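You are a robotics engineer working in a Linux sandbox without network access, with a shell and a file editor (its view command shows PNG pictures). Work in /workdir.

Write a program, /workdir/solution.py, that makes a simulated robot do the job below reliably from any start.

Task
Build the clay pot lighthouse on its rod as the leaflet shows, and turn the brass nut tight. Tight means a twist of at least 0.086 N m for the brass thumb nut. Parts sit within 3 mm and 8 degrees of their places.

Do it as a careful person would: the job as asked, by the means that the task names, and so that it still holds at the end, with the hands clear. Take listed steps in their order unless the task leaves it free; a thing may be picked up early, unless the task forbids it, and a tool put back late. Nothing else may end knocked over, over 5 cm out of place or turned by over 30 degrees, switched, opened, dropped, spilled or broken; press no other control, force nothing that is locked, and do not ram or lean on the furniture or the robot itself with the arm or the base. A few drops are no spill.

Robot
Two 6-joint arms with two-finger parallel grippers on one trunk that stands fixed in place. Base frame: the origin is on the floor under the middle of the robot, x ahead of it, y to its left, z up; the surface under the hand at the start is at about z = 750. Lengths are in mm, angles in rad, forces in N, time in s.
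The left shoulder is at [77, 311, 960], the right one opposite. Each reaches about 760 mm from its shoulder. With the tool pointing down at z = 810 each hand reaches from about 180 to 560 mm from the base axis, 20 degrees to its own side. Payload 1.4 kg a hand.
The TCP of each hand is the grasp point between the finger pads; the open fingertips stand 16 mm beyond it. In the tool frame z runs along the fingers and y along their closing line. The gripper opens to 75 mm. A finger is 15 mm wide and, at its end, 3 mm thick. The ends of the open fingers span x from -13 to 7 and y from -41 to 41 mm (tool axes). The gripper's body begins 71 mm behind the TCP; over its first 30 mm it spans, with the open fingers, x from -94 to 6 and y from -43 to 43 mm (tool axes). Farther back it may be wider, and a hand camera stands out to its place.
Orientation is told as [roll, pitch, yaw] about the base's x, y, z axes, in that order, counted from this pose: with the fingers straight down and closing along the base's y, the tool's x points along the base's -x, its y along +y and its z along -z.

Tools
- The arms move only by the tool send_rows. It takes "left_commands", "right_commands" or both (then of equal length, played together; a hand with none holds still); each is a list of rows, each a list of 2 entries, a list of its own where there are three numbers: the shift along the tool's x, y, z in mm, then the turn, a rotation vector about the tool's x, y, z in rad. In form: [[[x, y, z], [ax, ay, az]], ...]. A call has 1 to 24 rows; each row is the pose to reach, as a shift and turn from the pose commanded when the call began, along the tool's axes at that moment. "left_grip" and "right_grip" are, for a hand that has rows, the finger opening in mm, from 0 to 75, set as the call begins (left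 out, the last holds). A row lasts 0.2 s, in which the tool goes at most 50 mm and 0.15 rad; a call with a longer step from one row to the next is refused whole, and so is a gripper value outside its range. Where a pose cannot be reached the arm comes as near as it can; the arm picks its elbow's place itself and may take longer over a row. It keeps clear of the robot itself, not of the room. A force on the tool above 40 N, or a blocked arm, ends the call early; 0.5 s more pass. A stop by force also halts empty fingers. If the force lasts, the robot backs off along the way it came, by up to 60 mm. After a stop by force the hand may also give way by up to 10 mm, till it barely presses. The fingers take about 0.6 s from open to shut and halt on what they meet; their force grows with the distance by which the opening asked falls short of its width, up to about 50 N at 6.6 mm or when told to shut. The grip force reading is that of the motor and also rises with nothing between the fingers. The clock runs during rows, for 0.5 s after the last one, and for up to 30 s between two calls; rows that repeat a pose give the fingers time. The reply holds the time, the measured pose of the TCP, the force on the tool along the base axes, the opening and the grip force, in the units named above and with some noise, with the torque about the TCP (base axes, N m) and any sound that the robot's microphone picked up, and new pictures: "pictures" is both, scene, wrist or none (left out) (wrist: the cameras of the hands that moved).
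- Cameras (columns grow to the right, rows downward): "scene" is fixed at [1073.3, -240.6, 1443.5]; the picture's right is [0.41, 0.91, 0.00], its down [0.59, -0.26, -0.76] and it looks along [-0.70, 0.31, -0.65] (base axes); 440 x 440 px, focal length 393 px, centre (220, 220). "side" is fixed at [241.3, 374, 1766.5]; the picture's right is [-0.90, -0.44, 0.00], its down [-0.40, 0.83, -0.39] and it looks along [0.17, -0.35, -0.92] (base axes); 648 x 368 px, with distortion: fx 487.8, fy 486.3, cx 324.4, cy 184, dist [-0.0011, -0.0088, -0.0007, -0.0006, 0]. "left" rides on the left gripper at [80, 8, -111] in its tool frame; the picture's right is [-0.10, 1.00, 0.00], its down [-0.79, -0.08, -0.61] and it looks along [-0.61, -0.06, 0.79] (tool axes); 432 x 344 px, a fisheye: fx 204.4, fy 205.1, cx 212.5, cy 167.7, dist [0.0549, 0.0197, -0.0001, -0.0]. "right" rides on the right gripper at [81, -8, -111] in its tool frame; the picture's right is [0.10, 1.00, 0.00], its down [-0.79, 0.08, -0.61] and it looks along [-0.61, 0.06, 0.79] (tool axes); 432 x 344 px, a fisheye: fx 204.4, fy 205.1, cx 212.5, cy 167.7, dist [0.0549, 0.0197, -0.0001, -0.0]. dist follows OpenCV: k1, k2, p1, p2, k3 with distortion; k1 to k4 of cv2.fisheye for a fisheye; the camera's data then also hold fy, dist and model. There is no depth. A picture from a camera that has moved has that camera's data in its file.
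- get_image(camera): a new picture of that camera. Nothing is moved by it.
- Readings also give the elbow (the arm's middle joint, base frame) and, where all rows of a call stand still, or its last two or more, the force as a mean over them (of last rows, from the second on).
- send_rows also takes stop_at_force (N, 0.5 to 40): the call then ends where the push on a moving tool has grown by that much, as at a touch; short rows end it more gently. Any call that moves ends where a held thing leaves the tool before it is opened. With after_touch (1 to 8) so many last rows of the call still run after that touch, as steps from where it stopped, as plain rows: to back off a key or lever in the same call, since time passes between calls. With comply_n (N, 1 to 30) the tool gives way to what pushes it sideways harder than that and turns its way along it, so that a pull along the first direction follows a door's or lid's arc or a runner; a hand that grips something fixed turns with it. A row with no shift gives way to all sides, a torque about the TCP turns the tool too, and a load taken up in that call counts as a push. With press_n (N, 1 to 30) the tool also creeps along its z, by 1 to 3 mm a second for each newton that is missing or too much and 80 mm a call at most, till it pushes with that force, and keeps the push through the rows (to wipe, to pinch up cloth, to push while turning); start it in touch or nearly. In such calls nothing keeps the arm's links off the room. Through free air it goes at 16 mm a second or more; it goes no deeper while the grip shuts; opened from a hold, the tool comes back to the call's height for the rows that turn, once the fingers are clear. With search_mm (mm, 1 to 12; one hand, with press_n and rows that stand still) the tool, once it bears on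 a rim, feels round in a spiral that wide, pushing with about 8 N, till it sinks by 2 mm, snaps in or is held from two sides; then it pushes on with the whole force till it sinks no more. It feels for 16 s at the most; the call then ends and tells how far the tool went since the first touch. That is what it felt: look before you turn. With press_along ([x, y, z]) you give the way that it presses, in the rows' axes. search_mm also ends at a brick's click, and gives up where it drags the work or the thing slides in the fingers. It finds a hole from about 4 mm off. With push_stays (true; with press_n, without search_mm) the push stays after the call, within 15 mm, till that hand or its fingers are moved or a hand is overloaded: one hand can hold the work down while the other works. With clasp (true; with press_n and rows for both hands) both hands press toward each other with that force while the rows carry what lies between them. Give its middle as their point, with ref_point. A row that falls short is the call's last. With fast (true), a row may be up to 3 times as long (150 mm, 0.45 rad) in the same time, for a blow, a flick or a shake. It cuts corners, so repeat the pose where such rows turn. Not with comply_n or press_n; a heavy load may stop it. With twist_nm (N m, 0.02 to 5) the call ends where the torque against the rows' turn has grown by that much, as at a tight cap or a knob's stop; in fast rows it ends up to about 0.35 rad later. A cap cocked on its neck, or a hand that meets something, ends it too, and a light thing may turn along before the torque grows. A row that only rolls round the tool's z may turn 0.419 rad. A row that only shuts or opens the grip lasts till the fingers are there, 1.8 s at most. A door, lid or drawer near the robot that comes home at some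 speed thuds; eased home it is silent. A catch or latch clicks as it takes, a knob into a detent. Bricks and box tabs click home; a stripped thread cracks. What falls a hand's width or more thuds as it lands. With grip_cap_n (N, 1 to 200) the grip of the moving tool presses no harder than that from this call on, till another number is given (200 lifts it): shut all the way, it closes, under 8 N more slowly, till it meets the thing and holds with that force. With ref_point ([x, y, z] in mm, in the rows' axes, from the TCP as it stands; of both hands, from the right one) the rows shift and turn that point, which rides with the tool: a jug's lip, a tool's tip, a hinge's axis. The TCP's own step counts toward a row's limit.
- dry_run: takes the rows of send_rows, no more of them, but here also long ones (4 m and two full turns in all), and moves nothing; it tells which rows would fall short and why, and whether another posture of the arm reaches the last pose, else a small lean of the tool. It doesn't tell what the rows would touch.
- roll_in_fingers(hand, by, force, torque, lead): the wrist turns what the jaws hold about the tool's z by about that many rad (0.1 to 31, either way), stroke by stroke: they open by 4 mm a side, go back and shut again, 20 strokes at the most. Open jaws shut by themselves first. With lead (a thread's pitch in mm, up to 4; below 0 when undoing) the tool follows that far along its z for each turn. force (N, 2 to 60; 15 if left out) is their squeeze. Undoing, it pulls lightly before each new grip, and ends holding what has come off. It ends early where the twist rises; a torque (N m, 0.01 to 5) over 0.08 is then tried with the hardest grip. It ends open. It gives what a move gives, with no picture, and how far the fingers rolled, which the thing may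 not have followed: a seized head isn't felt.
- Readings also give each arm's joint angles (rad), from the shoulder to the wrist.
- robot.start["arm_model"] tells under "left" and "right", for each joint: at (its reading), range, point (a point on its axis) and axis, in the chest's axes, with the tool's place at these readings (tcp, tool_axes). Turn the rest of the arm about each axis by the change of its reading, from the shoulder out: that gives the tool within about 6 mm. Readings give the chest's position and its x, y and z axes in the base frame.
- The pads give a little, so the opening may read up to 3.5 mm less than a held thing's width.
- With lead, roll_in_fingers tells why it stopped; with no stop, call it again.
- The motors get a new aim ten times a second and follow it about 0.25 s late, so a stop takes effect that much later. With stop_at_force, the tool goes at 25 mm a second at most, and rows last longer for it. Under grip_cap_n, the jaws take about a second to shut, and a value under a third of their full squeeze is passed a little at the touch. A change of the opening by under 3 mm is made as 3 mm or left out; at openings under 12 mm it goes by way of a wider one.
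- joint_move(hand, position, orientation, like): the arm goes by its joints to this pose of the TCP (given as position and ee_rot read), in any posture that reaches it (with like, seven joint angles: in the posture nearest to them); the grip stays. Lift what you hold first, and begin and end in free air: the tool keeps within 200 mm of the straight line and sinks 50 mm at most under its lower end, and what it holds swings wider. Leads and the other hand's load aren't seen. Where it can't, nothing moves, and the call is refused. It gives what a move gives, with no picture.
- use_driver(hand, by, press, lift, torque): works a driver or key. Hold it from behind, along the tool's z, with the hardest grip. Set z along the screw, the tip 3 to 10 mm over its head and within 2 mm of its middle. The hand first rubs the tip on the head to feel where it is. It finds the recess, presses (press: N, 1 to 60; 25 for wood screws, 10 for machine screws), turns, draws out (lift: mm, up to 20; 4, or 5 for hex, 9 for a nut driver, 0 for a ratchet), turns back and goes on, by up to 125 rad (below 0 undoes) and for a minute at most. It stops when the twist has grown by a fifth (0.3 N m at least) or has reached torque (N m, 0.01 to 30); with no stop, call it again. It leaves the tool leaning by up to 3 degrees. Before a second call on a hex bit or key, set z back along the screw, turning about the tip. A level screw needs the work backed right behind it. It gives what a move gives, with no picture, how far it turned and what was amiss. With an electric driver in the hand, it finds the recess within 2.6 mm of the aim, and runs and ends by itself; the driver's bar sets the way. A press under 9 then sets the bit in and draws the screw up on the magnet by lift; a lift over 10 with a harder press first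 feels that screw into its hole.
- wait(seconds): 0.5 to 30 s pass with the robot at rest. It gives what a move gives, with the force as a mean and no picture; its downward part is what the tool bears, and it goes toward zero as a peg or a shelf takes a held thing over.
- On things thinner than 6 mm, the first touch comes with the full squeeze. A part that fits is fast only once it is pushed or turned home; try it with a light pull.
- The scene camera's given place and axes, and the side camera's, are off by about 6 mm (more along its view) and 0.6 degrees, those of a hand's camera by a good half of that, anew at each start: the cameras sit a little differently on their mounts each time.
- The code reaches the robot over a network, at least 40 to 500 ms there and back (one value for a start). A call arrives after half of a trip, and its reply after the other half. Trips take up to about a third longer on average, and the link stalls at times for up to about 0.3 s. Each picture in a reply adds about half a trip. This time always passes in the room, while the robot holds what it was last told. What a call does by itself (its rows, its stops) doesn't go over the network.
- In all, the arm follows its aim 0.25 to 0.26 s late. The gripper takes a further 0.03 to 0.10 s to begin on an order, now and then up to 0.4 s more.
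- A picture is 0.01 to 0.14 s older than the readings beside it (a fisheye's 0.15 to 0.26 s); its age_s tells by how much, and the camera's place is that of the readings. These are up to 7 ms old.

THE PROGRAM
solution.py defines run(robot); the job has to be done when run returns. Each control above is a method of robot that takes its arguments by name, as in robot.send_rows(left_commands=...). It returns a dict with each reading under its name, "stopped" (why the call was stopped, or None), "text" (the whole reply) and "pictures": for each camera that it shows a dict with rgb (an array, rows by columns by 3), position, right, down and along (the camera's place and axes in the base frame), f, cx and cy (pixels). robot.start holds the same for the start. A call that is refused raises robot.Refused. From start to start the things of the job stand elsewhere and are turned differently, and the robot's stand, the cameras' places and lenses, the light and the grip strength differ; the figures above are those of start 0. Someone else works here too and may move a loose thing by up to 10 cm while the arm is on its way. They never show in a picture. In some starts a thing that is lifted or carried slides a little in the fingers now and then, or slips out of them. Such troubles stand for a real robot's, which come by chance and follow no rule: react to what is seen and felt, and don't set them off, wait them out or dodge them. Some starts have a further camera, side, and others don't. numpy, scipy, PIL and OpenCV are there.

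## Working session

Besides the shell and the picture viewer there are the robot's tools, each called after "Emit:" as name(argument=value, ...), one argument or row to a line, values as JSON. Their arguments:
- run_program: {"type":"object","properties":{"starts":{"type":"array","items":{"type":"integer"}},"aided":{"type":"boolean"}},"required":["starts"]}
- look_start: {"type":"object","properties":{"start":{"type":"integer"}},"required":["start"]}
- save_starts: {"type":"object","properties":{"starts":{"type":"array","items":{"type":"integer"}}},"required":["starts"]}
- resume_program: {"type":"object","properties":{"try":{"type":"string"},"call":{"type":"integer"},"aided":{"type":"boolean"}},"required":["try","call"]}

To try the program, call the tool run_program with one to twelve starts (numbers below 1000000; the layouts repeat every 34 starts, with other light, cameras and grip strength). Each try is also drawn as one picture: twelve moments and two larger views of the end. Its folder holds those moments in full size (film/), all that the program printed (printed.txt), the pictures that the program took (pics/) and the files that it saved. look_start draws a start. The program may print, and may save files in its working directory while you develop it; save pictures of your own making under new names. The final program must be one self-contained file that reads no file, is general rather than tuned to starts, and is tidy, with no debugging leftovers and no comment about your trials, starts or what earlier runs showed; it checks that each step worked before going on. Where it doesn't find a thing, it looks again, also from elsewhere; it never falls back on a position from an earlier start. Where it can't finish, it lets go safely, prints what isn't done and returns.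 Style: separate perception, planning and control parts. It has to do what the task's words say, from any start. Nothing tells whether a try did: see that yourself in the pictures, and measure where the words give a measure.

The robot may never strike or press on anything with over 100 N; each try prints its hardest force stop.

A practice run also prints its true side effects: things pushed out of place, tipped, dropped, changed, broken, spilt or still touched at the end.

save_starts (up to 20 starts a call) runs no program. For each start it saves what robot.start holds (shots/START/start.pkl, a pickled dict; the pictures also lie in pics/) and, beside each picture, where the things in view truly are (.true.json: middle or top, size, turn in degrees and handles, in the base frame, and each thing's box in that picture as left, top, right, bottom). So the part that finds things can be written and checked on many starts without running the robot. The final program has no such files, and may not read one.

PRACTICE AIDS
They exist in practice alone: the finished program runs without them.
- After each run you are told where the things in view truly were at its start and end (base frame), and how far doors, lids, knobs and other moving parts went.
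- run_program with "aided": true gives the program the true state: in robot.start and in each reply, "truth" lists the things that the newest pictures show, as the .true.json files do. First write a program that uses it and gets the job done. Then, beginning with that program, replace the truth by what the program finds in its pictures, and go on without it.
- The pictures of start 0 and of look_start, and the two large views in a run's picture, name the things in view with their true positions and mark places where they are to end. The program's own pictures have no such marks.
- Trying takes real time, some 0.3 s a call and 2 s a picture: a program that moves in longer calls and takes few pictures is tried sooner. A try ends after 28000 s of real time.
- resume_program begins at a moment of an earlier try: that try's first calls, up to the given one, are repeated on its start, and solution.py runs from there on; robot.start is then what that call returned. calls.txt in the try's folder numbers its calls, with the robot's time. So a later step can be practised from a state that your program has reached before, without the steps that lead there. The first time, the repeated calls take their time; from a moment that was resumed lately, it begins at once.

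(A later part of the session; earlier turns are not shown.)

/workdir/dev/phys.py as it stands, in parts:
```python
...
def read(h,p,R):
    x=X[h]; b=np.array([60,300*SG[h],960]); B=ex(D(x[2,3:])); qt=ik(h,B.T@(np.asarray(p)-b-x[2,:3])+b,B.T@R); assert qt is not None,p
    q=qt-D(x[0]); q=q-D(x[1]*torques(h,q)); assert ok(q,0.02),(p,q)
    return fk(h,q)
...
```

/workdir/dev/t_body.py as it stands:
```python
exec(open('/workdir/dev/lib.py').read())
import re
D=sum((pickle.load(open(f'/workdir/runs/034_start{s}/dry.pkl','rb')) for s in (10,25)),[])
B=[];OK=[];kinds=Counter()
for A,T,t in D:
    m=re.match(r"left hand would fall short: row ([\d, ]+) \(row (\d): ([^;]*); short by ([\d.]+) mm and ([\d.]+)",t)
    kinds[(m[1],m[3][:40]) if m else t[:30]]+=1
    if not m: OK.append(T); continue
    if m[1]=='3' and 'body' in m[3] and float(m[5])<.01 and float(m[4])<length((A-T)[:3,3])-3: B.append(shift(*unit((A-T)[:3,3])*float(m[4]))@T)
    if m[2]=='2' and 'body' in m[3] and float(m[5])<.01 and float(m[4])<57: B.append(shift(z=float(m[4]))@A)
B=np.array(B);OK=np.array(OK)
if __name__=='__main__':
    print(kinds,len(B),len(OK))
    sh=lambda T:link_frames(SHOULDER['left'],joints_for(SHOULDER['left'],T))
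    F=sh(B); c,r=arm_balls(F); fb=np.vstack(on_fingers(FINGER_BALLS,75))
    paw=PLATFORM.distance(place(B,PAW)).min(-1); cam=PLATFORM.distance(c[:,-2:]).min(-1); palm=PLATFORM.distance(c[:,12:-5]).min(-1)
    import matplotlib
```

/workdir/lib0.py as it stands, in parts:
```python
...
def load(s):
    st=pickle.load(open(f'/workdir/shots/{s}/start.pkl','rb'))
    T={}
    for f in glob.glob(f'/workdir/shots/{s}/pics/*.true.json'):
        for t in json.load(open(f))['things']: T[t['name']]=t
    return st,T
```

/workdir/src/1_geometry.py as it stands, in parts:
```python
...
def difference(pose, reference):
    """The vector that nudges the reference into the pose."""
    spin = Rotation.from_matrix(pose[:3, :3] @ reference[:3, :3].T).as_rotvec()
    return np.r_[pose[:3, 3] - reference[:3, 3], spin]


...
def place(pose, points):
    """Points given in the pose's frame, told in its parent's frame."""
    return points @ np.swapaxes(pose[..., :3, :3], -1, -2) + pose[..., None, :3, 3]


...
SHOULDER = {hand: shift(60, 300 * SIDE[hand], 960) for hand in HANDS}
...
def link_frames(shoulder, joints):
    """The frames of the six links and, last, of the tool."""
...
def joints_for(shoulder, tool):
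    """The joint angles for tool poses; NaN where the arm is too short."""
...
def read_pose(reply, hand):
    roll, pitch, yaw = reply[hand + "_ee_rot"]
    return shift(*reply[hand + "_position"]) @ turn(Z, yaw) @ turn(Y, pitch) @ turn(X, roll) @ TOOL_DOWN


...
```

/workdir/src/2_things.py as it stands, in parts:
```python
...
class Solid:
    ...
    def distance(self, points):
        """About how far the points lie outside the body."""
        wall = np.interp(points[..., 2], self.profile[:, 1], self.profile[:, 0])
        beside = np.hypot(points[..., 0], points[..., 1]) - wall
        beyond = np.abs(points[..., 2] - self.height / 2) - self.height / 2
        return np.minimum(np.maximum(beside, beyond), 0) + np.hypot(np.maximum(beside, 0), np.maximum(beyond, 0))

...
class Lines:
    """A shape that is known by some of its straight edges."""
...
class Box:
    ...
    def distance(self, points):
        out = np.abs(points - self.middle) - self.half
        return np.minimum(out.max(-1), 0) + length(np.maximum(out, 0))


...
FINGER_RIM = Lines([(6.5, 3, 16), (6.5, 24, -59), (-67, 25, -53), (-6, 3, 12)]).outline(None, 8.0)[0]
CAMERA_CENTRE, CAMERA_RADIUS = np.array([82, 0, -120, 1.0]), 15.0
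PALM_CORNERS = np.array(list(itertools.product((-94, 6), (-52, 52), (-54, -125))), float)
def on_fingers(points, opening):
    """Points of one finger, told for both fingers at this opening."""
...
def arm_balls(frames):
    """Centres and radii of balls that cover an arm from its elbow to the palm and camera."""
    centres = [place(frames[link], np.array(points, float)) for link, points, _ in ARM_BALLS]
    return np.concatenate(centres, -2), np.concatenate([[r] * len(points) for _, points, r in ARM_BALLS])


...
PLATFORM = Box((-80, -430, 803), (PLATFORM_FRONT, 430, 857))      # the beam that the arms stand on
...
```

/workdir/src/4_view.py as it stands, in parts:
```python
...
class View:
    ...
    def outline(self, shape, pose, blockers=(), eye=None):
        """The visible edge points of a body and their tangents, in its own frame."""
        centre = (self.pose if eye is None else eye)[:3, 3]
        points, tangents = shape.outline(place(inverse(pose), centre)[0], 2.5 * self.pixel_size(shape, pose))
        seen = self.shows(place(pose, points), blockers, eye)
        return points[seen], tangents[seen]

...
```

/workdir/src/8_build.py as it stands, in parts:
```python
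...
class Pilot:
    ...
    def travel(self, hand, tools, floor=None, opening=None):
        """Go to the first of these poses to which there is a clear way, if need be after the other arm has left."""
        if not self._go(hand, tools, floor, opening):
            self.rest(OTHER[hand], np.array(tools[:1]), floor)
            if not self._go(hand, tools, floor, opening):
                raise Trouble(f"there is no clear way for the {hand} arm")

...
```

```bash
cd /workdir; cat dev/dry.py; cat > /tmp/t.py <<'EOF'
__name__='x'
exec(open('/workdir/dev/t_body.py').read())
S=[]
for d in ['runs/035_start117','runs/033_start74','runs/033_start76','runs/033_start80','runs/033_start89']:
    L=pickle.load(open(d+'/log.pkl','rb')); last=None
    for i,(n,k,r) in enumerate(L):
        if n=='send_rows' and "robot's body" in r['text']:
            h='left' if 'left_commands' in k else 'right'; T=read_pose(r,h)
            if last is not None and travel(difference(T,last))<3: continue
            last=T; S.append((d[-8:],i,h,T,r[h+'_gripper_width']))
def gaps(T,op,h='left'):
    rim=np.vstack(on_fingers(FINGER_RIM,op)); F=link_frames(SHOULDER[h],joints_for(SHOULDER[h],T)); c,r=arm_balls(F)
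    cam=(T@CAMERA_CENTRE)[...,:3]
    dd=PLATFORM.distance(c)-r
    return PLATFORM.distance(place(T,rim)).min(-1),PLATFORM.distance(cam)-15,PLATFORM.distance(place(T,PALM_CORNERS[::2])).min(-1),dd[...,4:9].min(-1),dd[...,9:14].min(-1),dd[...,14:23].min(-1)
print('rim cam palmcorner forearm wrist palmballs')
for d,i,h,T,op in S:
    print(d,i,h,T[:3,3].round(),'x',T[:3,0].round(1),'z',T[:3,2].round(1),round(op),np.array(gaps(T,op,h)).round(1))
G=np.array(gaps(B,75)).T; m=G[:,:2].min(1); print(len(B),np.percentile(m,[0,10,50,90,100]))
for T,g in zip(B[m>9],G[m>9]): print(T[:3,3].round(),'x',T[:3,0].round(1),'z',T[:3,2].round(1),g.round(1))
EOF
python3 /tmp/t.py
```

```text
def run(robot):
    import pickle
    b=Builder(robot); w=b.world; arms=b.pilot.arms; rng=np.random.default_rng(int(robot.start['left_position'][0]*10)); out=[]
    def go(h,T): arms.glide(h,w.solve(h,np.array([T])))
    def dry(h,Ts):
        rows=[to_vector(inverse(arms.aim[h])@T).reshape(2,3).tolist() for T in Ts]
        try: return robot.dry_run(**{h+'_commands':rows})
        except robot.Refused as e: return {'text':'refused '+str(e)}
    go('right',shift(250,-560,1060)@attitude(-40*DEG,30*DEG)); go('left',shift(400,150,1030)@attitude(-30*DEG,30*DEG))
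    while len(out)<600:
        y=rng.choice([rng.uniform(-330,540),rng.uniform(180,450),rng.uniform(180,450),rng.uniform(-350,-220)])
        T=shift(rng.uniform(150,200),y,rng.uniform(765,850))@attitude(rng.uniform(-180,180)*DEG,rng.uniform(0,62)*DEG)@turn(Z,rng.normal()*.1)
        A=shift(rng.uniform(90,170),0,rng.uniform(0,60))@T
        J=joints_for(SHOULDER['left'],np.array([A,shift(*(A-T)[:3,3]/4)@T]))
        if joint_room(J).min()<0.03: continue
        r=dry('left',[shift(z=60)@A,A,T]); out.append((A,T,r['text']))
    print({k:v for k,v in r.items() if k!='pictures'})
    pickle.dump(out,open('dry.pkl','wb'))
rim cam palmcorner forearm wrist palmballs
start117 281 right [245.  40. 784.] x [ 0.9 -0.3 -0.4] z [-0.4  0.2 -0.9] 69 [ 25.5 182.3  11.2 158.4  59.4  27.2]
start117 286 right [246.  37. 791.] x [ 0.7 -0.5 -0.5] z [-0.3  0.5 -0.8] 69 [ 15.3 158.1  16.2 141.2  58.4  26.8]
start117 292 left [240.  58. 793.] x [ 0.8  0.3 -0.5] z [-0.4 -0.4 -0.8] 68 [ 17.8 173.1  15.7 155.8  58.5  26.4]
start117 307 right [248.  39. 785.] x [ 0.9 -0.2 -0.3] z [-0.3  0.  -1. ] 69 [ 32.  185.7  10.1 157.7  52.7  24.6]
_start74 159 right [ 163. -480.  780.] x [-0.7 -0.2 -0.7] z [ 0.6  0.2 -0.7] 46 [  3.7  71.3  10.5 128.2  32.7   8.4]
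_start76 222 left [215. 414. 803.] x [ 0.3 -0.7 -0.7] z [-0.1  0.6 -0.8] 53 [  4.6  78.7  14.5 144.8  44.8  15. ]
_start80 168 left [210. 309. 807.] x [-0.7  0.7 -0. ] z [ 0. -0. -1.] 63 [  6.6  51.8   7.8 163.3  60.9  26.5]
_start80 173 left [207. 308. 794.] x [-0.7 -0.7 -0.1] z [ 0.   0.1 -1. ] 63 [  4.8  38.    6.7 153.5  54.8  20.5]
_start80 178 left [205. 310. 818.] x [-0.7  0.7 -0. ] z [ 0. -0. -1.] 63 [  4.5  64.6  16.4 173.8  66.2  33. ]
_start80 183 left [205. 307. 814.] x [-0.7 -0.7 -0. ] z [ 0.   0.1 -1. ] 63 [  6.1  57.9  13.7 170.8  64.9  31.4]
_start80 188 left [208. 311. 816.] x [-0.7  0.7 -0. ] z [ 0. -0. -1.] 63 [  6.4  61.3  13.9 171.6  65.4  31.8]
_start80 193 left [203. 307. 816.] x [-0.7 -0.7 -0. ] z [ 0.   0.1 -1. ] 63 [  4.4  60.3  15.7 172.5  65.4  32.3]
_start80 198 left [205. 310. 817.] x [-0.7  0.7 -0. ] z [ 0. -0. -1.] 63 [  5.   63.6  15.1 172.7  65.5  32.2]
_start80 203 left [203. 308. 820.] x [-0.7 -0.7 -0. ] z [ 0.   0.1 -1. ] 63 [  5.2  63.9  19.2 175.8  67.7  35.1]
_start80 208 left [212. 308. 797.] x [-0.7  0.7 -0. ] z [ 0. -0. -1.] 63 [  6.4  42.5   8.3 155.1  56.5  22. ]
_start80 213 left [204. 306. 813.] x [-0.7 -0.7 -0. ] z [ 0.   0.1 -1. ] 63 [  5.   56.6  12.7 169.6  63.6  30.2]
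_start80 218 left [209. 312. 808.] x [-0.7  0.7 -0. ] z [ 0. -0. -1.] 63 [  6.4  53.3   8.2 164.6  61.5  27.2]
_start80 223 left [202. 305. 823.] x [-0.7 -0.7 -0. ] z [ 0.   0.1 -1. ] 63 [  4.6  67.1  22.4 178.6  69.3  37.1]
_start80 228 left [208. 311. 810.] x [-0.7  0.7 -0. ] z [ 0. -0. -1.] 63 [  5.6  56.1   9.4 166.7  62.5  28.4]
_start80 233 left [203. 308. 816.] x [-0.7 -0.7 -0. ] z [ 0.   0.1 -1. ] 63 [  4.6  59.2  15.  171.8  65.   31.8]
_start89 241 left [ 219. -299.  795.] x [ 0.3  0.7 -0.7] z [-0.3 -0.6 -0.7] 74 [  5.9 100.   28.6 127.4  54.8  29.4]
1091 [-7.07  2.42  4.88 15.78 92.34]
[270. 335. 830.] x [-0.3 -0.6 -0.7] z [ 0.5  0.6 -0.7] [ 31.9  15.7  40.5 143.6  70.6  41.5]
[182. 364. 800.] x [-1.  -0.  -0.1] z [ 0.1 -0.  -1. ] [ 10.2  39.3  10.8 149.4  41.1  16.2]
[306. 319. 797.] x [-0.9 -0.2 -0.5] z [ 0.4  0.2 -0.9] [ 98.9  10.  102.1 148.7 103.   93.1]
[211. 335. 839.] x [-1.   0.1 -0.1] z [ 0.1 -0.  -1. ] [ 39.8  81.7  52.1 196.3  91.   64.9]
[244. 298. 840.] x [-1.   0.1 -0.2] z [ 0.2 -0.  -1. ] [ 66.9  73.4  72.4 202.3 109.6  83.1]
[242. 360. 806.] x [-0.4 -0.7 -0.6] z [ 0.1  0.6 -0.8] [ 16.2  17.5  24.1 147.9  65.   32.3]
[239. 424. 860.] x [-0.6 -0.4 -0.7] z [ 0.6  0.3 -0.7] [ 43.1  22.   44.7 168.9  84.   55. ]
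[217. 225. 807.] x [-0.9  0.4 -0.3] z [ 0.2 -0.1 -1. ] [ 10.6  27.8  14.9 154.7  58.5  27.2]
[230. 324. 848.] x [-0.8 -0.6 -0.2] z [ 0.2  0.1 -1. ] [ 33.6  81.2  49.3 202.7 100.6  67.6]
[262. 270. 859.] x [-0.7 -0.  -0.7] z [ 0.7 -0.  -0.7] [ 68.7  19.7  69.7 167.   89.8  68.5]
[232. 355. 823.] x [-0.9 -0.1 -0.4] z [ 0.4  0.  -0.9] [ 44.9  31.8  45.9 165.4  73.2  49.5]
[284. 412. 807.] x [-0.6 -0.6 -0.5] z [ 0.4  0.4 -0.8] [ 57.5  15.9  63.9 143.8  91.   64.2]
[271. 359. 800.] x [ 0.7 -0.7 -0. ] z [-0.  0. -1.] [ 23.  164.6   9.8 161.4  61.4  26.9]
[232. 247. 821.] x [-0.8 -0.4 -0.5] z [ 0.5  0.2 -0.9] [ 18.7  13.1  22.5 158.2  61.2  31.9]
[238. 381. 862.] x [-0.8  0.  -0.7] z [ 0.7  0.  -0.8] [ 54.6  27.2  55.5 178.5  85.4  61.4]
[ 321. -115.  880.] x [-0.5 -0.1 -0.9] z [ 0.8  0.2 -0.5] [107.7   9.7 110.4 180.8 108.5  97.7]
[227. 337. 817.] x [-0.8 -0.4 -0.4] z [ 0.3  0.2 -0.9] [ 19.8  27.6  23.3 161.1  67.5  36.8]
[229. 296. 799.] x [-0.9 -0.4 -0.3] z [ 0.3  0.2 -0.9] [ 22.5  13.3  26.7 147.2  59.2  30.4]
[239. 221. 797.] x [-0.4 -0.8 -0.5] z [ 0.2  0.4 -0.9] [ 10.7  13.2  19.  152.4  56.2  23.6]
[244. 316. 854.] x [-0.6 -0.4 -0.7] z [ 0.5  0.4 -0.7] [ 37.5  11.   42.  170.   80.3  53.3]
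[217. 354. 793.] x [-1.  -0.1 -0.2] z [ 0.2  0.  -1. ] [ 34.9  25.   36.3 147.8  58.   34.8]
[210. 397. 823.] x [-0.8 -0.5 -0.1] z [ 0.1  0.1 -1. ] [ 13.5  60.2  22.8 177.2  72.6  40.2]
[258. 282. 804.] x [ 0.4 -0.9 -0. ] z [-0.  0. -1.] [ 15.1 134.2  11.4 162.1  60.3  27.6]
[247. 334. 818.] x [-0.9 -0.2 -0.4] z [ 0.4  0.1 -0.9] [ 44.4  17.6  47.  155.   72.8  47.8]
[271. 378. 794.] x [ 0.7 -0.7 -0.1] z [-0.1  0.  -1. ] [ 25.1 168.4  10.8 160.2  61.7  27.2]
[195. 326. 824.] x [-1.   0.2 -0.2] z [ 0.2 -0.1 -1. ] [ 13.9  55.8  24.2 173.2  64.1  37.6]
[213. 443. 859.] x [-0.6 -0.5 -0.6] z [ 0.4  0.4 -0.8] [ 43.9  35.3  52.3 179.5  83.5  56.9]
[259. -23. 790.] x [ 0.9  0.3 -0.2] z [-0.2 -0.  -1. ] [ 28.1 184.6   5.6 157.3  53.7  22.6]
[214. 272. 827.] x [-0.9  0.4 -0. ] z [ 0. -0. -1.] [ 24.6  72.2  34.2 186.5  83.7  51.7]
[206. 298. 833.] x [-0.9  0.4 -0.2] z [ 0.2 -0.1 -1. ] [ 14.3  65.2  29.8 183.4  76.3  45.9]
[250. 262. 781.] x [ 0.3 -1.  -0.1] z [-0.   0.1 -1. ] [ 12.9 107.4  13.8 143.4  49.1  20.2]
[304. 204. 821.] x [-0.5 -0.4 -0.8] z [ 0.7  0.5 -0.6] [ 68.4  11.3  75.4 134.2  66.1  60.2]
[241. 230. 839.] x [-0.9  0.3 -0.4] z [ 0.4 -0.1 -0.9] [ 45.2  43.1  48.1 179.   87.7  59.1]
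[213. 349. 857.] x [-0.6 -0.7 -0.3] z [ 0.2  0.2 -1. ] [ 13.5  73.7  49.4 202.6  93.6  63.2]
[260.  61. 792.] x [ 0.8  0.6 -0.2] z [-0.1 -0.1 -1. ] [ 19.3 168.    5.5 159.2  58.4  24.3]
[247. 348. 793.] x [-0.5 -0.8 -0.4] z [ 0.2  0.4 -0.9] [ 21.8  10.5  29.2 144.7  64.8  33.3]
[259. 249. 781.] x [ 0.4  0.9 -0.1] z [-0.  -0.1 -1. ] [ 17.  125.2  13.5 143.8  52.2  21.4]
[234. 328. 852.] x [-0.9 -0.4 -0.1] z [ 0.1  0.  -1. ] [ 49.9  92.7  66.4 214.8 113.8  83. ]
[211. 320. 857.] x [-0.7 -0.7 -0.2] z [ 0.2  0.1 -1. ] [ 14.1  85.6  50.9 206.2  95.4  65. ]
[243. 362. 824.] x [-0.1 -0.6 -0.8] z [ 0.2  0.8 -0.6] [  9.3  32.4  19.4 135.9  51.4  20.6]
[209. 443. 857.] x [-0.5 -0.6 -0.6] z [ 0.4  0.4 -0.8] [ 37.3  34.8  45.3 179.   80.4  52.7]
[223. 409. 803.] x [-0.8 -0.4 -0.3] z [ 0.3  0.1 -0.9] [ 31.4  16.8  27.8 147.2  52.2  22.3]
[248.  75. 789.] x [ 0.6  0.8 -0.3] z [-0.2 -0.2 -1. ] [ 11.  142.8  11.1 157.3  58.3  26.1]
[237. 373. 806.] x [-0.6  0.4 -0.7] z [ 0.5 -0.4 -0.7] [  9.3  11.5  15.  134.1  38.3  11.5]
[213. 212. 779.] x [-0.9  0.4 -0.2] z [ 0.2 -0.  -1. ] [ 16.3  12.7  20.  134.4  47.5  20.8]
[304. 305. 830.] x [-0.6 -0.4 -0.7] z [ 0.6  0.5 -0.7] [ 75.9  13.9  81.3 147.8  93.   77.4]
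[211. 197. 819.] x [-0.9  0.2 -0.3] z [ 0.3 -0.1 -0.9] [ 18.3  35.3  21.8 163.1  61.7  34.3]
[245. 367. 826.] x [-0.8 -0.3 -0.5] z [ 0.4  0.2 -0.9] [ 37.   18.3  40.2 158.2  74.3  47.1]
[238. 326. 820.] x [-0.9 -0.2 -0.3] z [ 0.3  0.  -0.9] [ 40.7  32.4  43.2 164.5  76.   48.7]
[190. 501. 775.] x [ 0.  -0.9 -0.4] z [ 0.   0.4 -0.9] [ 45.6  11.7  46.3 120.5  47.4  32.5]
[266. 298. 826.] x [-0.3 -0.5 -0.8] z [ 0.4  0.7 -0.6] [ 28.5  17.2  37.4 141.5  63.3  36.4]
[179. 442. 813.] x [-0.4 -0.9 -0.3] z [ 0.2  0.3 -0.9] [ 15.8  28.8  13.1 155.3  40.3  16.6]
[260. 293. 904.] x [-0.8 -0.3 -0.5] z [ 0.4  0.1 -0.9] [ 90.5 102.  105.7 241.7 149.4 120.1]
[214. 319. 767.] x [-1.  -0.1 -0.1] z [ 0.1  0.  -1. ] [ 38.1   9.4  39.4 131.1  54.7  37.2]
[208. 195. 797.] x [-0.9  0.3 -0.2] z [ 0.2 -0.1 -1. ] [ 10.8  25.9  14.3 147.5  50.4  20.7]
[208. 426. 846.] x [-0.5 -0.7 -0.4] z [ 0.2  0.4 -0.9] [ 12.5  45.8  37.1 183.9  79.3  49.4]
[208. 438. 819.] x [-0.7 -0.6 -0.4] z [ 0.3  0.2 -0.9] [ 39.   25.1  34.  158.6  54.7  27.4]
[246. 372. 871.] x [-0.7 -0.6 -0.3] z [ 0.3  0.1 -1. ] [ 52.3  91.6  70.3 220.9 121.7  88.6]
[293. 194. 769.] x [-0.7 -0.5 -0.5] z [ 0.4  0.3 -0.9] [ 71.9  14.4  77.6 134.1  78.1  71.6]
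[312. 239. 772.] x [-0.9 -0.1 -0.5] z [ 0.5  0.  -0.9] [113.6   9.7 115.5 129.1  89.5 100.3]
[213. 453. 781.] x [-0.8  0.1 -0.5] z [ 0.5 -0.1 -0.9] [ 10.3  29.7  12.4 120.5  22.4  -3.7]
[226. 272. 845.] x [-1.   0.3 -0. ] z [ 0. -0. -1.] [ 45.3  90.5  60.5 208.9 106.6  76.5]
[253. 371. 873.] x [-0.7 -0.2 -0.7] z [ 0.7  0.1 -0.7] [ 61.4  33.4  63.8 180.9  98.6  72.4]
[249. 126. 794.] x [ 0.2  1.  -0. ] z [-0. -0. -1.] [ 12.9 108.   15.3 152.1  53.5  23.9]
[222. 339. 847.] x [-0.3 -0.5 -0.8] z [ 0.1  0.8 -0.6] [ 11.5  15.1  26.1 164.   71.1  39.6]
[284. 447. 821.] x [-0.5 -0.6 -0.6] z [ 0.5  0.4 -0.8] [ 57.9  16.8  62.  139.   82.7  56.1]
[226. 274. 830.] x [-0.8  0.4 -0.4] z [ 0.4 -0.2 -0.9] [ 22.   34.   26.5 168.8  71.6  41.1]
[232. 192. 860.] x [-0.6  0.4 -0.6] z [ 0.5 -0.3 -0.8] [ 30.9  31.1  41.7 176.6  85.9  56.4]
[ 262. -227.  782.] x [-0.3  0.4 -0.9] z [ 0.6 -0.6 -0.5] [20.1 17.7 28.8 45.1 -4.1  9. ]
[204. 365. 810.] x [-0.9  0.1 -0.3] z [ 0.3 -0.  -1. ] [ 13.2  28.1  15.1 154.7  50.5  23.1]
[228. 292. 846.] x [-0.7  0.4 -0.6] z [ 0.5 -0.4 -0.8] [ 23.1  18.1  31.9 171.7  73.3  45.2]
[291. 155. 820.] x [-0.5 -0.6 -0.7] z [ 0.5  0.4 -0.7] [ 56.5  14.7  63.9 159.3  83.7  59. ]
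[234. 230. 806.] x [-0.9  0.3 -0.3] z [ 0.3 -0.1 -0.9] [ 32.6  20.1  35.8 152.1  65.1  37.8]
[218. 476. 786.] x [-0.2 -0.9 -0.4] z [ 0.1  0.4 -0.9] [ 33.2  13.6  31.9 129.3  47.6  20.5]
[253. 356. 864.] x [-0.7 -0.5 -0.5] z [ 0.5  0.3 -0.8] [ 50.7  47.6  57.  190.5 103.4  72. ]
[210. 249. 807.] x [-1.  -0.  -0.1] z [ 0.1 -0.  -1. ] [ 36.   45.7  36.8 163.5  66.2  41.8]
[230. 376. 833.] x [-0.7 -0.6 -0.3] z [ 0.2  0.2 -1. ] [ 23.9  50.4  33.2 181.2  83.9  50.9]
[168. 449. 803.] x [-0.5 -0.8 -0.2] z [ 0.1  0.2 -1. ] [ 31.5  27.5  27.9 148.   35.1  10.3]
[231. 274. 788.] x [-1.   0.1 -0.2] z [ 0.2 -0.  -1. ] [ 44.6  12.5  46.2 141.3  61.1  40.8]
[188. 432. 811.] x [-0.9 -0.3 -0.3] z [ 0.3  0.1 -1. ] [ 27.8  28.2  25.4 155.4  42.4  17.8]
[220. 282. 861.] x [-0.9  0.4 -0.1] z [ 0.1 -0.  -1. ] [ 37.8 102.8  66.3 219.3 111.9  82.2]
[202. 315. 852.] x [-0.9  0.4 -0.2] z [ 0.2 -0.1 -1. ] [ 15.6  79.6  45.7 199.4  88.2  59.7]
[218. 264. 806.] x [-0.9  0.4 -0.2] z [ 0.2 -0.  -1. ] [ 19.9  38.6  23.6 160.1  64.9  34.1]
[269. 373. 781.] x [ 0.6 -0.8 -0.1] z [-0.  0. -1.] [ 22.9 151.7  12.9 146.8  55.7  22.8]
[208. 494. 824.] x [-0.5 -0.1 -0.9] z [ 0.8  0.2 -0.5] [ 11.3  15.8  11.4 104.3  35.8   4.3]
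[210. 247. 835.] x [-1.  -0.1 -0. ] z [ 0.  0. -1.] [ 36.7  81.9  48.8 194.9  89.8  62.5]
[212. 383. 829.] x [-0.9 -0.3 -0.3] z [ 0.3  0.1 -0.9] [ 19.3  40.9  25.2 171.3  67.9  39.5]
[180. 444. 829.] x [-0.6 -0.8 -0.3] z [ 0.2  0.3 -0.9] [ 32.1  42.1  32.8 170.8  56.5  32.7]
[225. 244. 811.] x [-0.9  0.3 -0.3] z [ 0.3 -0.1 -1. ] [ 28.5  32.2  31.4 159.8  67.3  39. ]
[302. 182. 839.] x [-0.5 -0.2 -0.9] z [ 0.6  0.6 -0.5] [ 69.4  12.7  74.9 145.2  74.9  66.7]
[212. 305. 795.] x [-1.  -0.  -0.1] z [ 0.1  0.  -1. ] [ 41.   37.1  41.6 155.3  63.5  41.5]
[253. 297. 847.] x [-1.   0.  -0.2] z [ 0.2 -0.1 -1. ] [ 80.8  75.   86.  207.3 117.2  93.4]
[282. 337. 805.] x [-0.6 -0.6 -0.6] z [ 0.4  0.5 -0.8] [ 54.   17.9  60.7 146.5  87.3  60.5]
[228. 303. 861.] x [-0.6 -0.5 -0.7] z [ 0.5  0.4 -0.7] [ 25.9  21.8  40.  182.6  82.1  53.5]
[233. 423. 782.] x [-0.7  0.2 -0.7] z [ 0.6 -0.4 -0.7] [  9.5  41.6  14.  112.1  16.3  -3.1]
[236. 222. 837.] x [-0.8  0.4 -0.3] z [ 0.3 -0.1 -0.9] [ 37.1  51.9  42.3 183.3  88.7  57.4]
[259. 202. 782.] x [-0.4 -0.7 -0.6] z [ 0.3  0.5 -0.8] [ 27.4  17.5  35.7 135.9  56.4  32.4]
[290. 316. 808.] x [-0.6 -0.5 -0.6] z [ 0.4  0.4 -0.8] [ 61.   15.4  67.6 141.9  86.1  63.5]
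[235. 378. 784.] x [-0.4 -0.9 -0.3] z [ 0.1  0.3 -1. ] [ 10.   18.   18.  138.   52.1  21.2]
[304. 208. 863.] x [-0.4 -0.3 -0.9] z [ 0.7  0.5 -0.5] [ 74.2  11.4  79.3 160.5  88.1  73.7]
[232. 413. 809.] x [-0.7  0.3 -0.7] z [ 0.5 -0.4 -0.8] [  9.   37.1  13.8 140.2  38.6  12. ]
[218. 220. 810.] x [-0.9 -0.2 -0.3] z [ 0.3  0.1 -0.9] [ 23.   23.7  25.2 155.7  57.1  30.2]
[277. 225. 770.] x [ 0.7  0.7 -0. ] z [-0. -0. -1.] [ 28.5 167.   12.7 134.2  50.4  20.7]
[190. 211. 797.] x [-1.  -0.1 -0.1] z [ 0.1  0.  -1. ] [ 11.5  31.3  12.8 147.   41.8  16.3]
[171. 464. 824.] x [-0.5 -0.8 -0.4] z [ 0.2  0.3 -0.9] [ 45.3  31.9  42.2 163.7  54.3  29.9]
[219. 235. 781.] x [-0.9  0.4 -0.2] z [ 0.2 -0.  -1. ] [ 21.8  12.3  25.4 136.   51.3  25.1]
[217. 163. 804.] x [-0.9  0.3 -0.3] z [ 0.3 -0.1 -0.9] [ 15.3  17.6  18.4 149.   51.3  22.9]
[213. 220. 846.] x [-0.6  0.5 -0.5] z [ 0.4 -0.4 -0.8] [ 10.   29.7  34.5 174.6  74.8  46.5]
[233. 258. 818.] x [-0.8  0.4 -0.4] z [ 0.4 -0.1 -0.9] [ 22.   22.8  26.2 157.3  66.3  35.9]
[244. 253. 842.] x [-0.9  0.3 -0.3] z [ 0.3 -0.1 -0.9] [ 52.8  57.7  58.3 191.2 100.4  71.4]
[259. 322. 843.] x [-0.8 -0.  -0.6] z [ 0.6 -0.1 -0.8] [ 66.9  19.5  67.6 164.9  84.5  63.9]
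[185. 436. 777.] x [-0.6 -0.8 -0.1] z [ 0.1  0.1 -1. ] [ 33.2  14.4  30.8 126.6  25.5   6.5]
[206. 340. 853.] x [-1.   0.1 -0.3] z [ 0.3 -0.1 -1. ] [ 31.3  72.3  50.5 198.3  89.2  63.5]
[250. 328. 859.] x [-0.9  0.  -0.5] z [ 0.5 -0.1 -0.9] [ 72.3  54.1  75.  194.3 104.3  81.1]
[256. 319. 847.] x [-1.  -0.1 -0.3] z [ 0.3  0.  -1. ] [ 79.1  66.8  82.1 201.3 114.1  89.7]
[206. 420. 788.] x [-0.8 -0.6 -0.2] z [ 0.2  0.1 -1. ] [ 22.8  14.3  18.7 137.   38.6   7.1]
[242. 245. 784.] x [ 0.5  0.8 -0.4] z [-0.2 -0.3 -0.9] [ 10.3 134.4  14.9 161.5  59.   28.4]
[234. 284. 788.] x [-0.3 -0.9 -0.3] z [ 0.1  0.3 -1. ] [  9.6  25.   17.8 146.   53.4  22. ]
[218. 198. 865.] x [-0.6  0.5 -0.6] z [ 0.4 -0.4 -0.8] [ 22.1  41.   49.7 187.   90.7  62.3]
[241. 402. 865.] x [-0.7 -0.2 -0.6] z [ 0.6  0.2 -0.8] [ 53.1  32.6  55.1 180.7  90.7  64.2]
[216. 398. 837.] x [-0.9 -0.2 -0.4] z [ 0.4  0.1 -0.9] [ 27.8  35.7  30.7 173.7  70.2  42.3]
[215. 338. 785.] x [-1.   0.  -0.1] z [ 0.1 -0.  -1. ] [ 39.3  20.2  40.1 142.2  55.5  35.8]
[215. 377. 842.] x [-0.6 -0.8 -0.2] z [ 0.1  0.2 -1. ] [ 10.8  73.2  38.1 194.   85.7  53.8]
[188. 411. 783.] x [-0.9 -0.3 -0.1] z [ 0.1  0.  -1. ] [ 26.1  21.9  26.4 134.2  33.2   5.7]
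[277. 258. 795.] x [-0.3 -0.6 -0.8] z [ 0.5  0.6 -0.6] [ 37.3  16.2  46.1 116.9  45.9  33.7]
[237. 302. 841.] x [-0.7  0.3 -0.6] z [ 0.5 -0.3 -0.8] [ 32.9  14.8  36.5 167.7  73.6  47.3]
[228. 191. 830.] x [-0.8  0.4 -0.4] z [ 0.4 -0.2 -0.9] [ 21.   29.4  25.4 166.3  70.5  39.9]
[206. 114. 850.] x [-0.7  0.4 -0.6] z [ 0.5 -0.3 -0.8] [ 10.5  23.6  34.5 170.5  70.9  45.7]
[241. 292. 860.] x [-0.7 -0.4 -0.6] z [ 0.6  0.2 -0.8] [ 40.4  31.9  45.9 181.8  88.4  59.4]
[256. 223. 807.] x [ 0.6  0.8 -0. ] z [-0. -0. -1.] [  9.6 148.8   7.4 163.4  56.4  23.1]
[234. 378. 848.] x [-0.2 -0.6 -0.8] z [ 0.3  0.8 -0.6] [ 12.1  14.5  19.5 157.4  68.   35.4]
[239. 335. 842.] x [-0.2 -0.6 -0.8] z [ 0.3  0.7 -0.6] [ 14.6  15.5  20.7 160.4  68.1  35.7]
[298. 289. 801.] x [-0.8 -0.4 -0.5] z [ 0.4  0.3 -0.9] [ 80.7  11.7  85.5 150.9  99.2  80.4]
[208. 419. 791.] x [-0.7 -0.7 -0.2] z [ 0.2  0.2 -1. ] [ 17.8  16.9  13.1 140.2  42.    8.7]
[226. 269. 879.] x [-0.6  0.4 -0.7] z [ 0.6 -0.3 -0.7] [ 39.6  38.8  57.3 190.8  97.5  70.3]
[286. 412. 767.] x [-0.8 -0.5 -0.3] z [ 0.3  0.2 -0.9] [ 72.7  16.7  77.1 135.9  90.8  75.4]
[256. 222. 867.] x [-0.7  0.  -0.7] z [ 0.7 -0.  -0.7] [ 68.5  23.8  69.1 175.6  91.8  70.2]
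[309. 404. 785.] x [-0.9 -0.2 -0.5] z [ 0.4  0.1 -0.9] [109.8   9.5 110.7 140.8  98.2  96.8]
[187. 409. 795.] x [-0.9 -0.4 -0.1] z [ 0.1  0.  -1. ] [ 17.3  35.7  20.  146.1  39.8   8.7]
[250. 312. 814.] x [-0.9  0.  -0.4] z [ 0.4 -0.  -0.9] [ 58.9  13.7  59.9 151.7  72.9  53.8]
[269. 322. 865.] x [-0.8 -0.1 -0.5] z [ 0.5  0.1 -0.8] [ 81.9  49.   83.5 192.2 113.5  89.3]
[223. 305. 866.] x [-0.9 -0.4 -0. ] z [ 0.  0. -1.] [ 41.8 111.3  73.  226.6 118.9  89.1]
[241. 215. 825.] x [-0.9  0.1 -0.5] z [ 0.5  0.1 -0.9] [ 49.2  19.7  50.2 162.1  71.   48.1]
[210. 382. 815.] x [-0.9 -0.3 -0.3] z [ 0.3  0.1 -1. ] [ 15.9  35.9  17.4 161.3  59.2  30.1]
[209. 399. 783.] x [-1.  -0.2 -0.2] z [ 0.2  0.1 -1. ] [ 29.   15.   25.6 136.2  45.9  20.4]
[215. 372. 814.] x [-0.9 -0.5 -0.1] z [ 0.1  0.  -1. ] [ 19.2  55.3  23.9 172.2  73.   40.4]
[240. 194. 826.] x [-0.8  0.4 -0.5] z [ 0.5 -0.2 -0.9] [ 25.8  14.6  29.6 155.9  68.2  39.1]
[184. 452. 845.] x [-0.7 -0.6 -0.4] z [ 0.3  0.3 -0.9] [ 48.   47.2  52.1 182.4  71.4  47.1]
[206. 228. 844.] x [-0.9 -0.1 -0.4] z [ 0.4  0.  -0.9] [ 21.8  42.8  32.9 182.3  72.9  46.4]
[221. 366. 825.] x [-0.7 -0.6 -0.4] z [ 0.2  0.3 -0.9] [ 10.1  36.4  19.9 169.4  70.2  37.5]
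[243. 200. 840.] x [-0.8  0.  -0.5] z [ 0.5 -0.  -0.8] [ 51.5  23.   52.4 168.4  77.5  54.9]
[235. 274. 807.] x [-1.   0.  -0.3] z [ 0.3  0.  -0.9] [ 51.   23.2  51.9 154.8  69.   47.6]
[252. 290. 851.] x [-0.7  0.3 -0.6] z [ 0.6 -0.1 -0.8] [ 42.   20.2  45.2 166.   82.   53.7]
[279. 315. 803.] x [-0.6 -0.6 -0.5] z [ 0.3  0.4 -0.8] [ 54.4  15.5  60.9 152.5  89.3  62. ]
[216. 365. 806.] x [-0.9  0.1 -0.3] z [ 0.3 -0.  -0.9] [ 27.3  22.2  28.8 151.4  54.3  29.6]
[240. 280. 812.] x [-0.4 -0.8 -0.5] z [ 0.2  0.5 -0.9] [ 10.1  10.9  18.2 158.4  61.9  28.1]
[308. 203. 810.] x [-0.4 -0.3 -0.9] z [ 0.7  0.5 -0.5] [ 71.7  10.8  78.6 108.4  41.3  55.8]
[256. 322. 842.] x [-0.8 -0.3 -0.4] z [ 0.4  0.1 -0.9] [ 57.1  41.6  59.7 180.8  96.9  69.1]
[246. 241. 851.] x [-0.7  0.4 -0.6] z [ 0.6 -0.2 -0.8] [ 39.9  25.6  43.3 170.3  83.9  54.9]
[270. 287. 887.] x [-0.9  0.  -0.4] z [ 0.4  0.  -0.9] [105.4  92.3 111.6 231.7 144.7 120. ]
[253. 369. 858.] x [-0.7 -0.4 -0.5] z [ 0.4  0.3 -0.9] [ 53.   47.7  58.9 189.6 103.5  73.1]
[202. 446. 793.] x [-0.7 -0.7 -0.3] z [ 0.2  0.2 -1. ] [ 45.1  12.2  40.2 137.9  38.5  16.7]
[240. 248. 822.] x [-0.9  0.3 -0.4] z [ 0.4 -0.1 -0.9] [ 35.3  26.2  38.5 161.8  73.8  45.5]
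[265. 418. 793.] x [ 0.8 -0.5 -0.2] z [-0.1  0.1 -1. ] [ 24.9 178.1   7.6 162.5  60.3  26.4]
[228. 319. 837.] x [-0.8 -0.5 -0.1] z [ 0.1  0.1 -1. ] [ 32.9  74.5  44.9 196.2  95.7  62.9]
[217. 251. 822.] x [-0.9  0.4 -0. ] z [ 0. -0. -1.] [ 26.2  68.2  33.8 184.   83.5  51. ]
[272. 101. 791.] x [ 0.9  0.4 -0. ] z [-0. -0. -1.] [ 30.  182.6   6.8 150.5  50.4  18.3]
[229. 325. 838.] x [-0.8 -0.5 -0.1] z [ 0.1  0.  -1. ] [ 33.7  77.5  45.8 197.6  96.9  63.9]
[235. 184. 794.] x [-0.4 -0.8 -0.4] z [ 0.1  0.4 -0.9] [  9.7  16.1  17.7 153.9  56.4  23.6]
[232. 284. 860.] x [-0.6 -0.4 -0.7] z [ 0.6  0.4 -0.7] [ 29.4  21.8  39.5 182.1  81.9  53.3]
[293. 216. 792.] x [-0.6 -0.6 -0.6] z [ 0.5  0.4 -0.8] [ 61.7  14.2  68.5 133.9  70.8  58.3]
[244. 271. 851.] x [-0.9 -0.2 -0.3] z [ 0.3  0.1 -1. ] [ 59.2  69.8  65.6 201.5 107.4  78.7]
[ 268. -220.  787.] x [-0.3  0.4 -0.9] z [ 0.7 -0.6 -0.5] [27.  15.4 35.3 48.  -1.5 13.7]
[248. -44. 784.] x [ 0.6  0.7 -0.4] z [-0.2 -0.3 -0.9] [ 13.3 145.   12.6 153.4  60.1  28.1]
[252. 332. 844.] x [-0.9 -0.3 -0.2] z [ 0.2  0.1 -1. ] [ 65.3  68.4  70.2 201.2 111.9  82.8]
[245. 374. 776.] x [-0.6  0.5 -0.6] z [ 0.5 -0.4 -0.8] [ 17.3  10.1  23.  106.5  25.5  11. ]
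[227. 427. 828.] x [-0.7 -0.5 -0.5] z [ 0.4  0.3 -0.9] [ 25.7  16.9  23.8 157.7  65.   33.6]
[303. 237. 791.] x [-0.8 -0.4 -0.5] z [ 0.4  0.2 -0.9] [ 87.7  13.7  92.2 150.6  98.4  85.2]
[211. 181. 856.] x [-0.6  0.7 -0.4] z [ 0.2 -0.3 -0.9] [ 10.3  63.1  46.9 196.5  89.8  59.9]
[221. 329. 809.] x [-0.9 -0.4 -0. ] z [ 0.  0. -1.] [ 29.5  54.3  33.2 173.3  78.8  46.9]
[216. 265. 854.] x [-0.8  0.5 -0.3] z [ 0.2 -0.2 -1. ] [ 23.3  72.8  49.1 200.5  94.5  64.4]
[224. 364. 790.] x [-0.9  0.1 -0.3] z [ 0.3 -0.  -1. ] [ 34.6   9.2  36.4 139.2  52.4  30.7]
[259. 305. 848.] x [-0.9 -0.1 -0.5] z [ 0.5  0.  -0.9] [ 72.5  42.8  73.6 182.8 100.6  77.5]
[246. 337. 842.] x [-1.  -0.2 -0.2] z [ 0.2  0.1 -1. ] [ 63.   73.3  69.5 203.3 111.1  82.4]
[198. 217. 825.] x [-0.9 -0.1 -0.4] z [ 0.4  0.2 -0.9] [ 11.4  31.3  20.7 167.9  55.7  30.3]
[266. 360. 788.] x [ 0.6 -0.7 -0.2] z [-0.1  0.1 -1. ] [ 23.1 158.8  11.7 159.2  62.3  28.1]
[188. 438. 828.] x [-0.5 -0.8 -0.3] z [ 0.1  0.2 -1. ] [ 24.7  50.9  30.  173.7  60.8  35.1]
```

```bash
cd /workdir; cat > /tmp/t2.py <<'EOF'
exec(open('/tmp/t.py').read().split("print('rim cam")[0])
rim=np.vstack(on_fingers(FINGER_RIM,75)); sel=B[B[:,0,0]>0.1]; ok=OK[OK[:,0,0]>0.1]
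R=np.array([s[3] for s in S[:4]]); r69=np.vstack(on_fingers(FINGER_RIM,69))
g0=np.r_[PLATFORM.distance(place(sel,rim)).min(-1),PLATFORM.distance(place(R,r69)).min(-1)]; allT=np.vstack([sel,R]); res=[]
for px,py,pz in itertools.product(range(-125,-85,3),range(35,66,3),range(-75,-40,3)):
    P=Lines([(px,-py,-100),(px,-py,pz),(px,py,pz),(px,py,-100)]).outline(None,8.)[0]; P=np.vstack([P,[(px,-py,pz),(px,py,pz)]])
    g=np.minimum(g0,PLATFORM.distance(place(allT,P)).min(-1)); res.append((np.sqrt(np.mean((g-4.5)**2)),px,py,pz,g.max().round(1),g.min().round(1),g[-4:].round(1)))
print(len(sel),np.sqrt(np.mean((g0-4.5)**2)))
for r in sorted(res,key=lambda r:r[0])[:5]: print(r)
EOF
python3 /tmp/t2.py
```

```text
202 5.611983799424977
(np.float64(1.7736120562515867), -89, 62, -48, np.float64(9.7), np.float64(-0.1), array([3. , 6.3, 5.8, 7.5]))
(np.float64(1.774531646968964), -92, 62, -48, np.float64(9.0), np.float64(-1.8), array([3.3, 7.9, 7.3, 5. ]))
(np.float64(1.8049915119862892), -89, 65, -48, np.float64(9.0), np.float64(-2.0), array([2. , 5.5, 5.1, 7. ]))
(np.float64(1.8186330290102024), -89, 65, -51, np.float64(9.8), np.float64(-0.2), array([4.9, 8. , 7.6, 8.7]))
(np.float64(1.8316477121778807), -86, 65, -48, np.float64(9.9), np.float64(0.3), array([3.7, 3.9, 3.6, 9.7]))
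```

```bash
cd /workdir; cat > /tmp/t2.py <<'EOF'
exec(open('/tmp/t.py').read().split("print('rim cam")[0])
def rimof(v): return Lines([(6.5, 3, 16), (6.5, 24, -59), v, (-6, 3, 12)]).outline(None, 8.0)[0]
def gap(T,P,op): return PLATFORM.distance(place(T,np.vstack(on_fingers(P,op)))).min(-1)
cam=PLATFORM.distance((B@CAMERA_CENTRE)[...,:3])-15; g0=gap(B,FINGER_RIM,75); sel=B[(cam>25)&((B[:,0,0]>-0.1)|(g0<9))]; res=[]
for v in itertools.product(range(-100,-60,3),range(16,32,3),range(-66,-42,2)):
    P=np.vstack([rimof(v),[v]]); g=np.r_[gap(sel,P,75),[gap(s[3],P,s[4]) for s in S[:4]]]
    res.append((np.sqrt(np.mean((g-4.5)**2)).round(2),v,g.max().round(1),g.min().round(1),g[-4:].round(1)))
print(len(sel),np.sqrt(np.mean((gap(sel,FINGER_RIM,75)-4.5)**2)))
for r in sorted(res,key=lambda r:r[0])[:4]: print(r)
v=sorted(res,key=lambda r:r[0])[0][1]; P=np.vstack([rimof(v),[v]]); print([gap(s[3],P,s[4]).round(1) for s in S[4:]]); print(np.sort(gap(OK,P,75))[:8].round(1),np.sort(gap(OK,FINGER_RIM,75))[:8].round(1))
EOF
python3 /tmp/t2.py
```

```text
624 3.174836477609735
(np.float64(2.05), (-94, 25, -62), np.float64(15.2), np.float64(-1.1), array([11.8,  7.8,  7.9, 15.2]))
(np.float64(2.06), (-94, 25, -60), np.float64(13.8), np.float64(-1.6), array([10.5,  7. ,  6.9, 13.8]))
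(np.float64(2.06), (-91, 25, -62), np.float64(16.8), np.float64(-0.6), array([13.3,  9.1,  9.5, 16.8]))
(np.float64(2.06), (-91, 25, -60), np.float64(15.2), np.float64(-1.8), array([12.2,  8.5,  8.6, 15.2]))
[np.float64(6.4), np.float64(5.5), np.float64(6.6), np.float64(4.8), np.float64(4.5), np.float64(6.1), np.float64(6.4), np.float64(4.4), np.float64(5.0), np.float64(5.2), np.float64(6.4), np.float64(5.0), np.float64(6.4), np.float64(4.6), np.float64(5.6), np.float64(4.6), np.float64(6.1)]
[2.2 2.3 2.3 2.7 2.9 3.9 4.5 4.5] [2.2 2.3 2.3 2.7 2.9 3.9 4.5 4.5]
```

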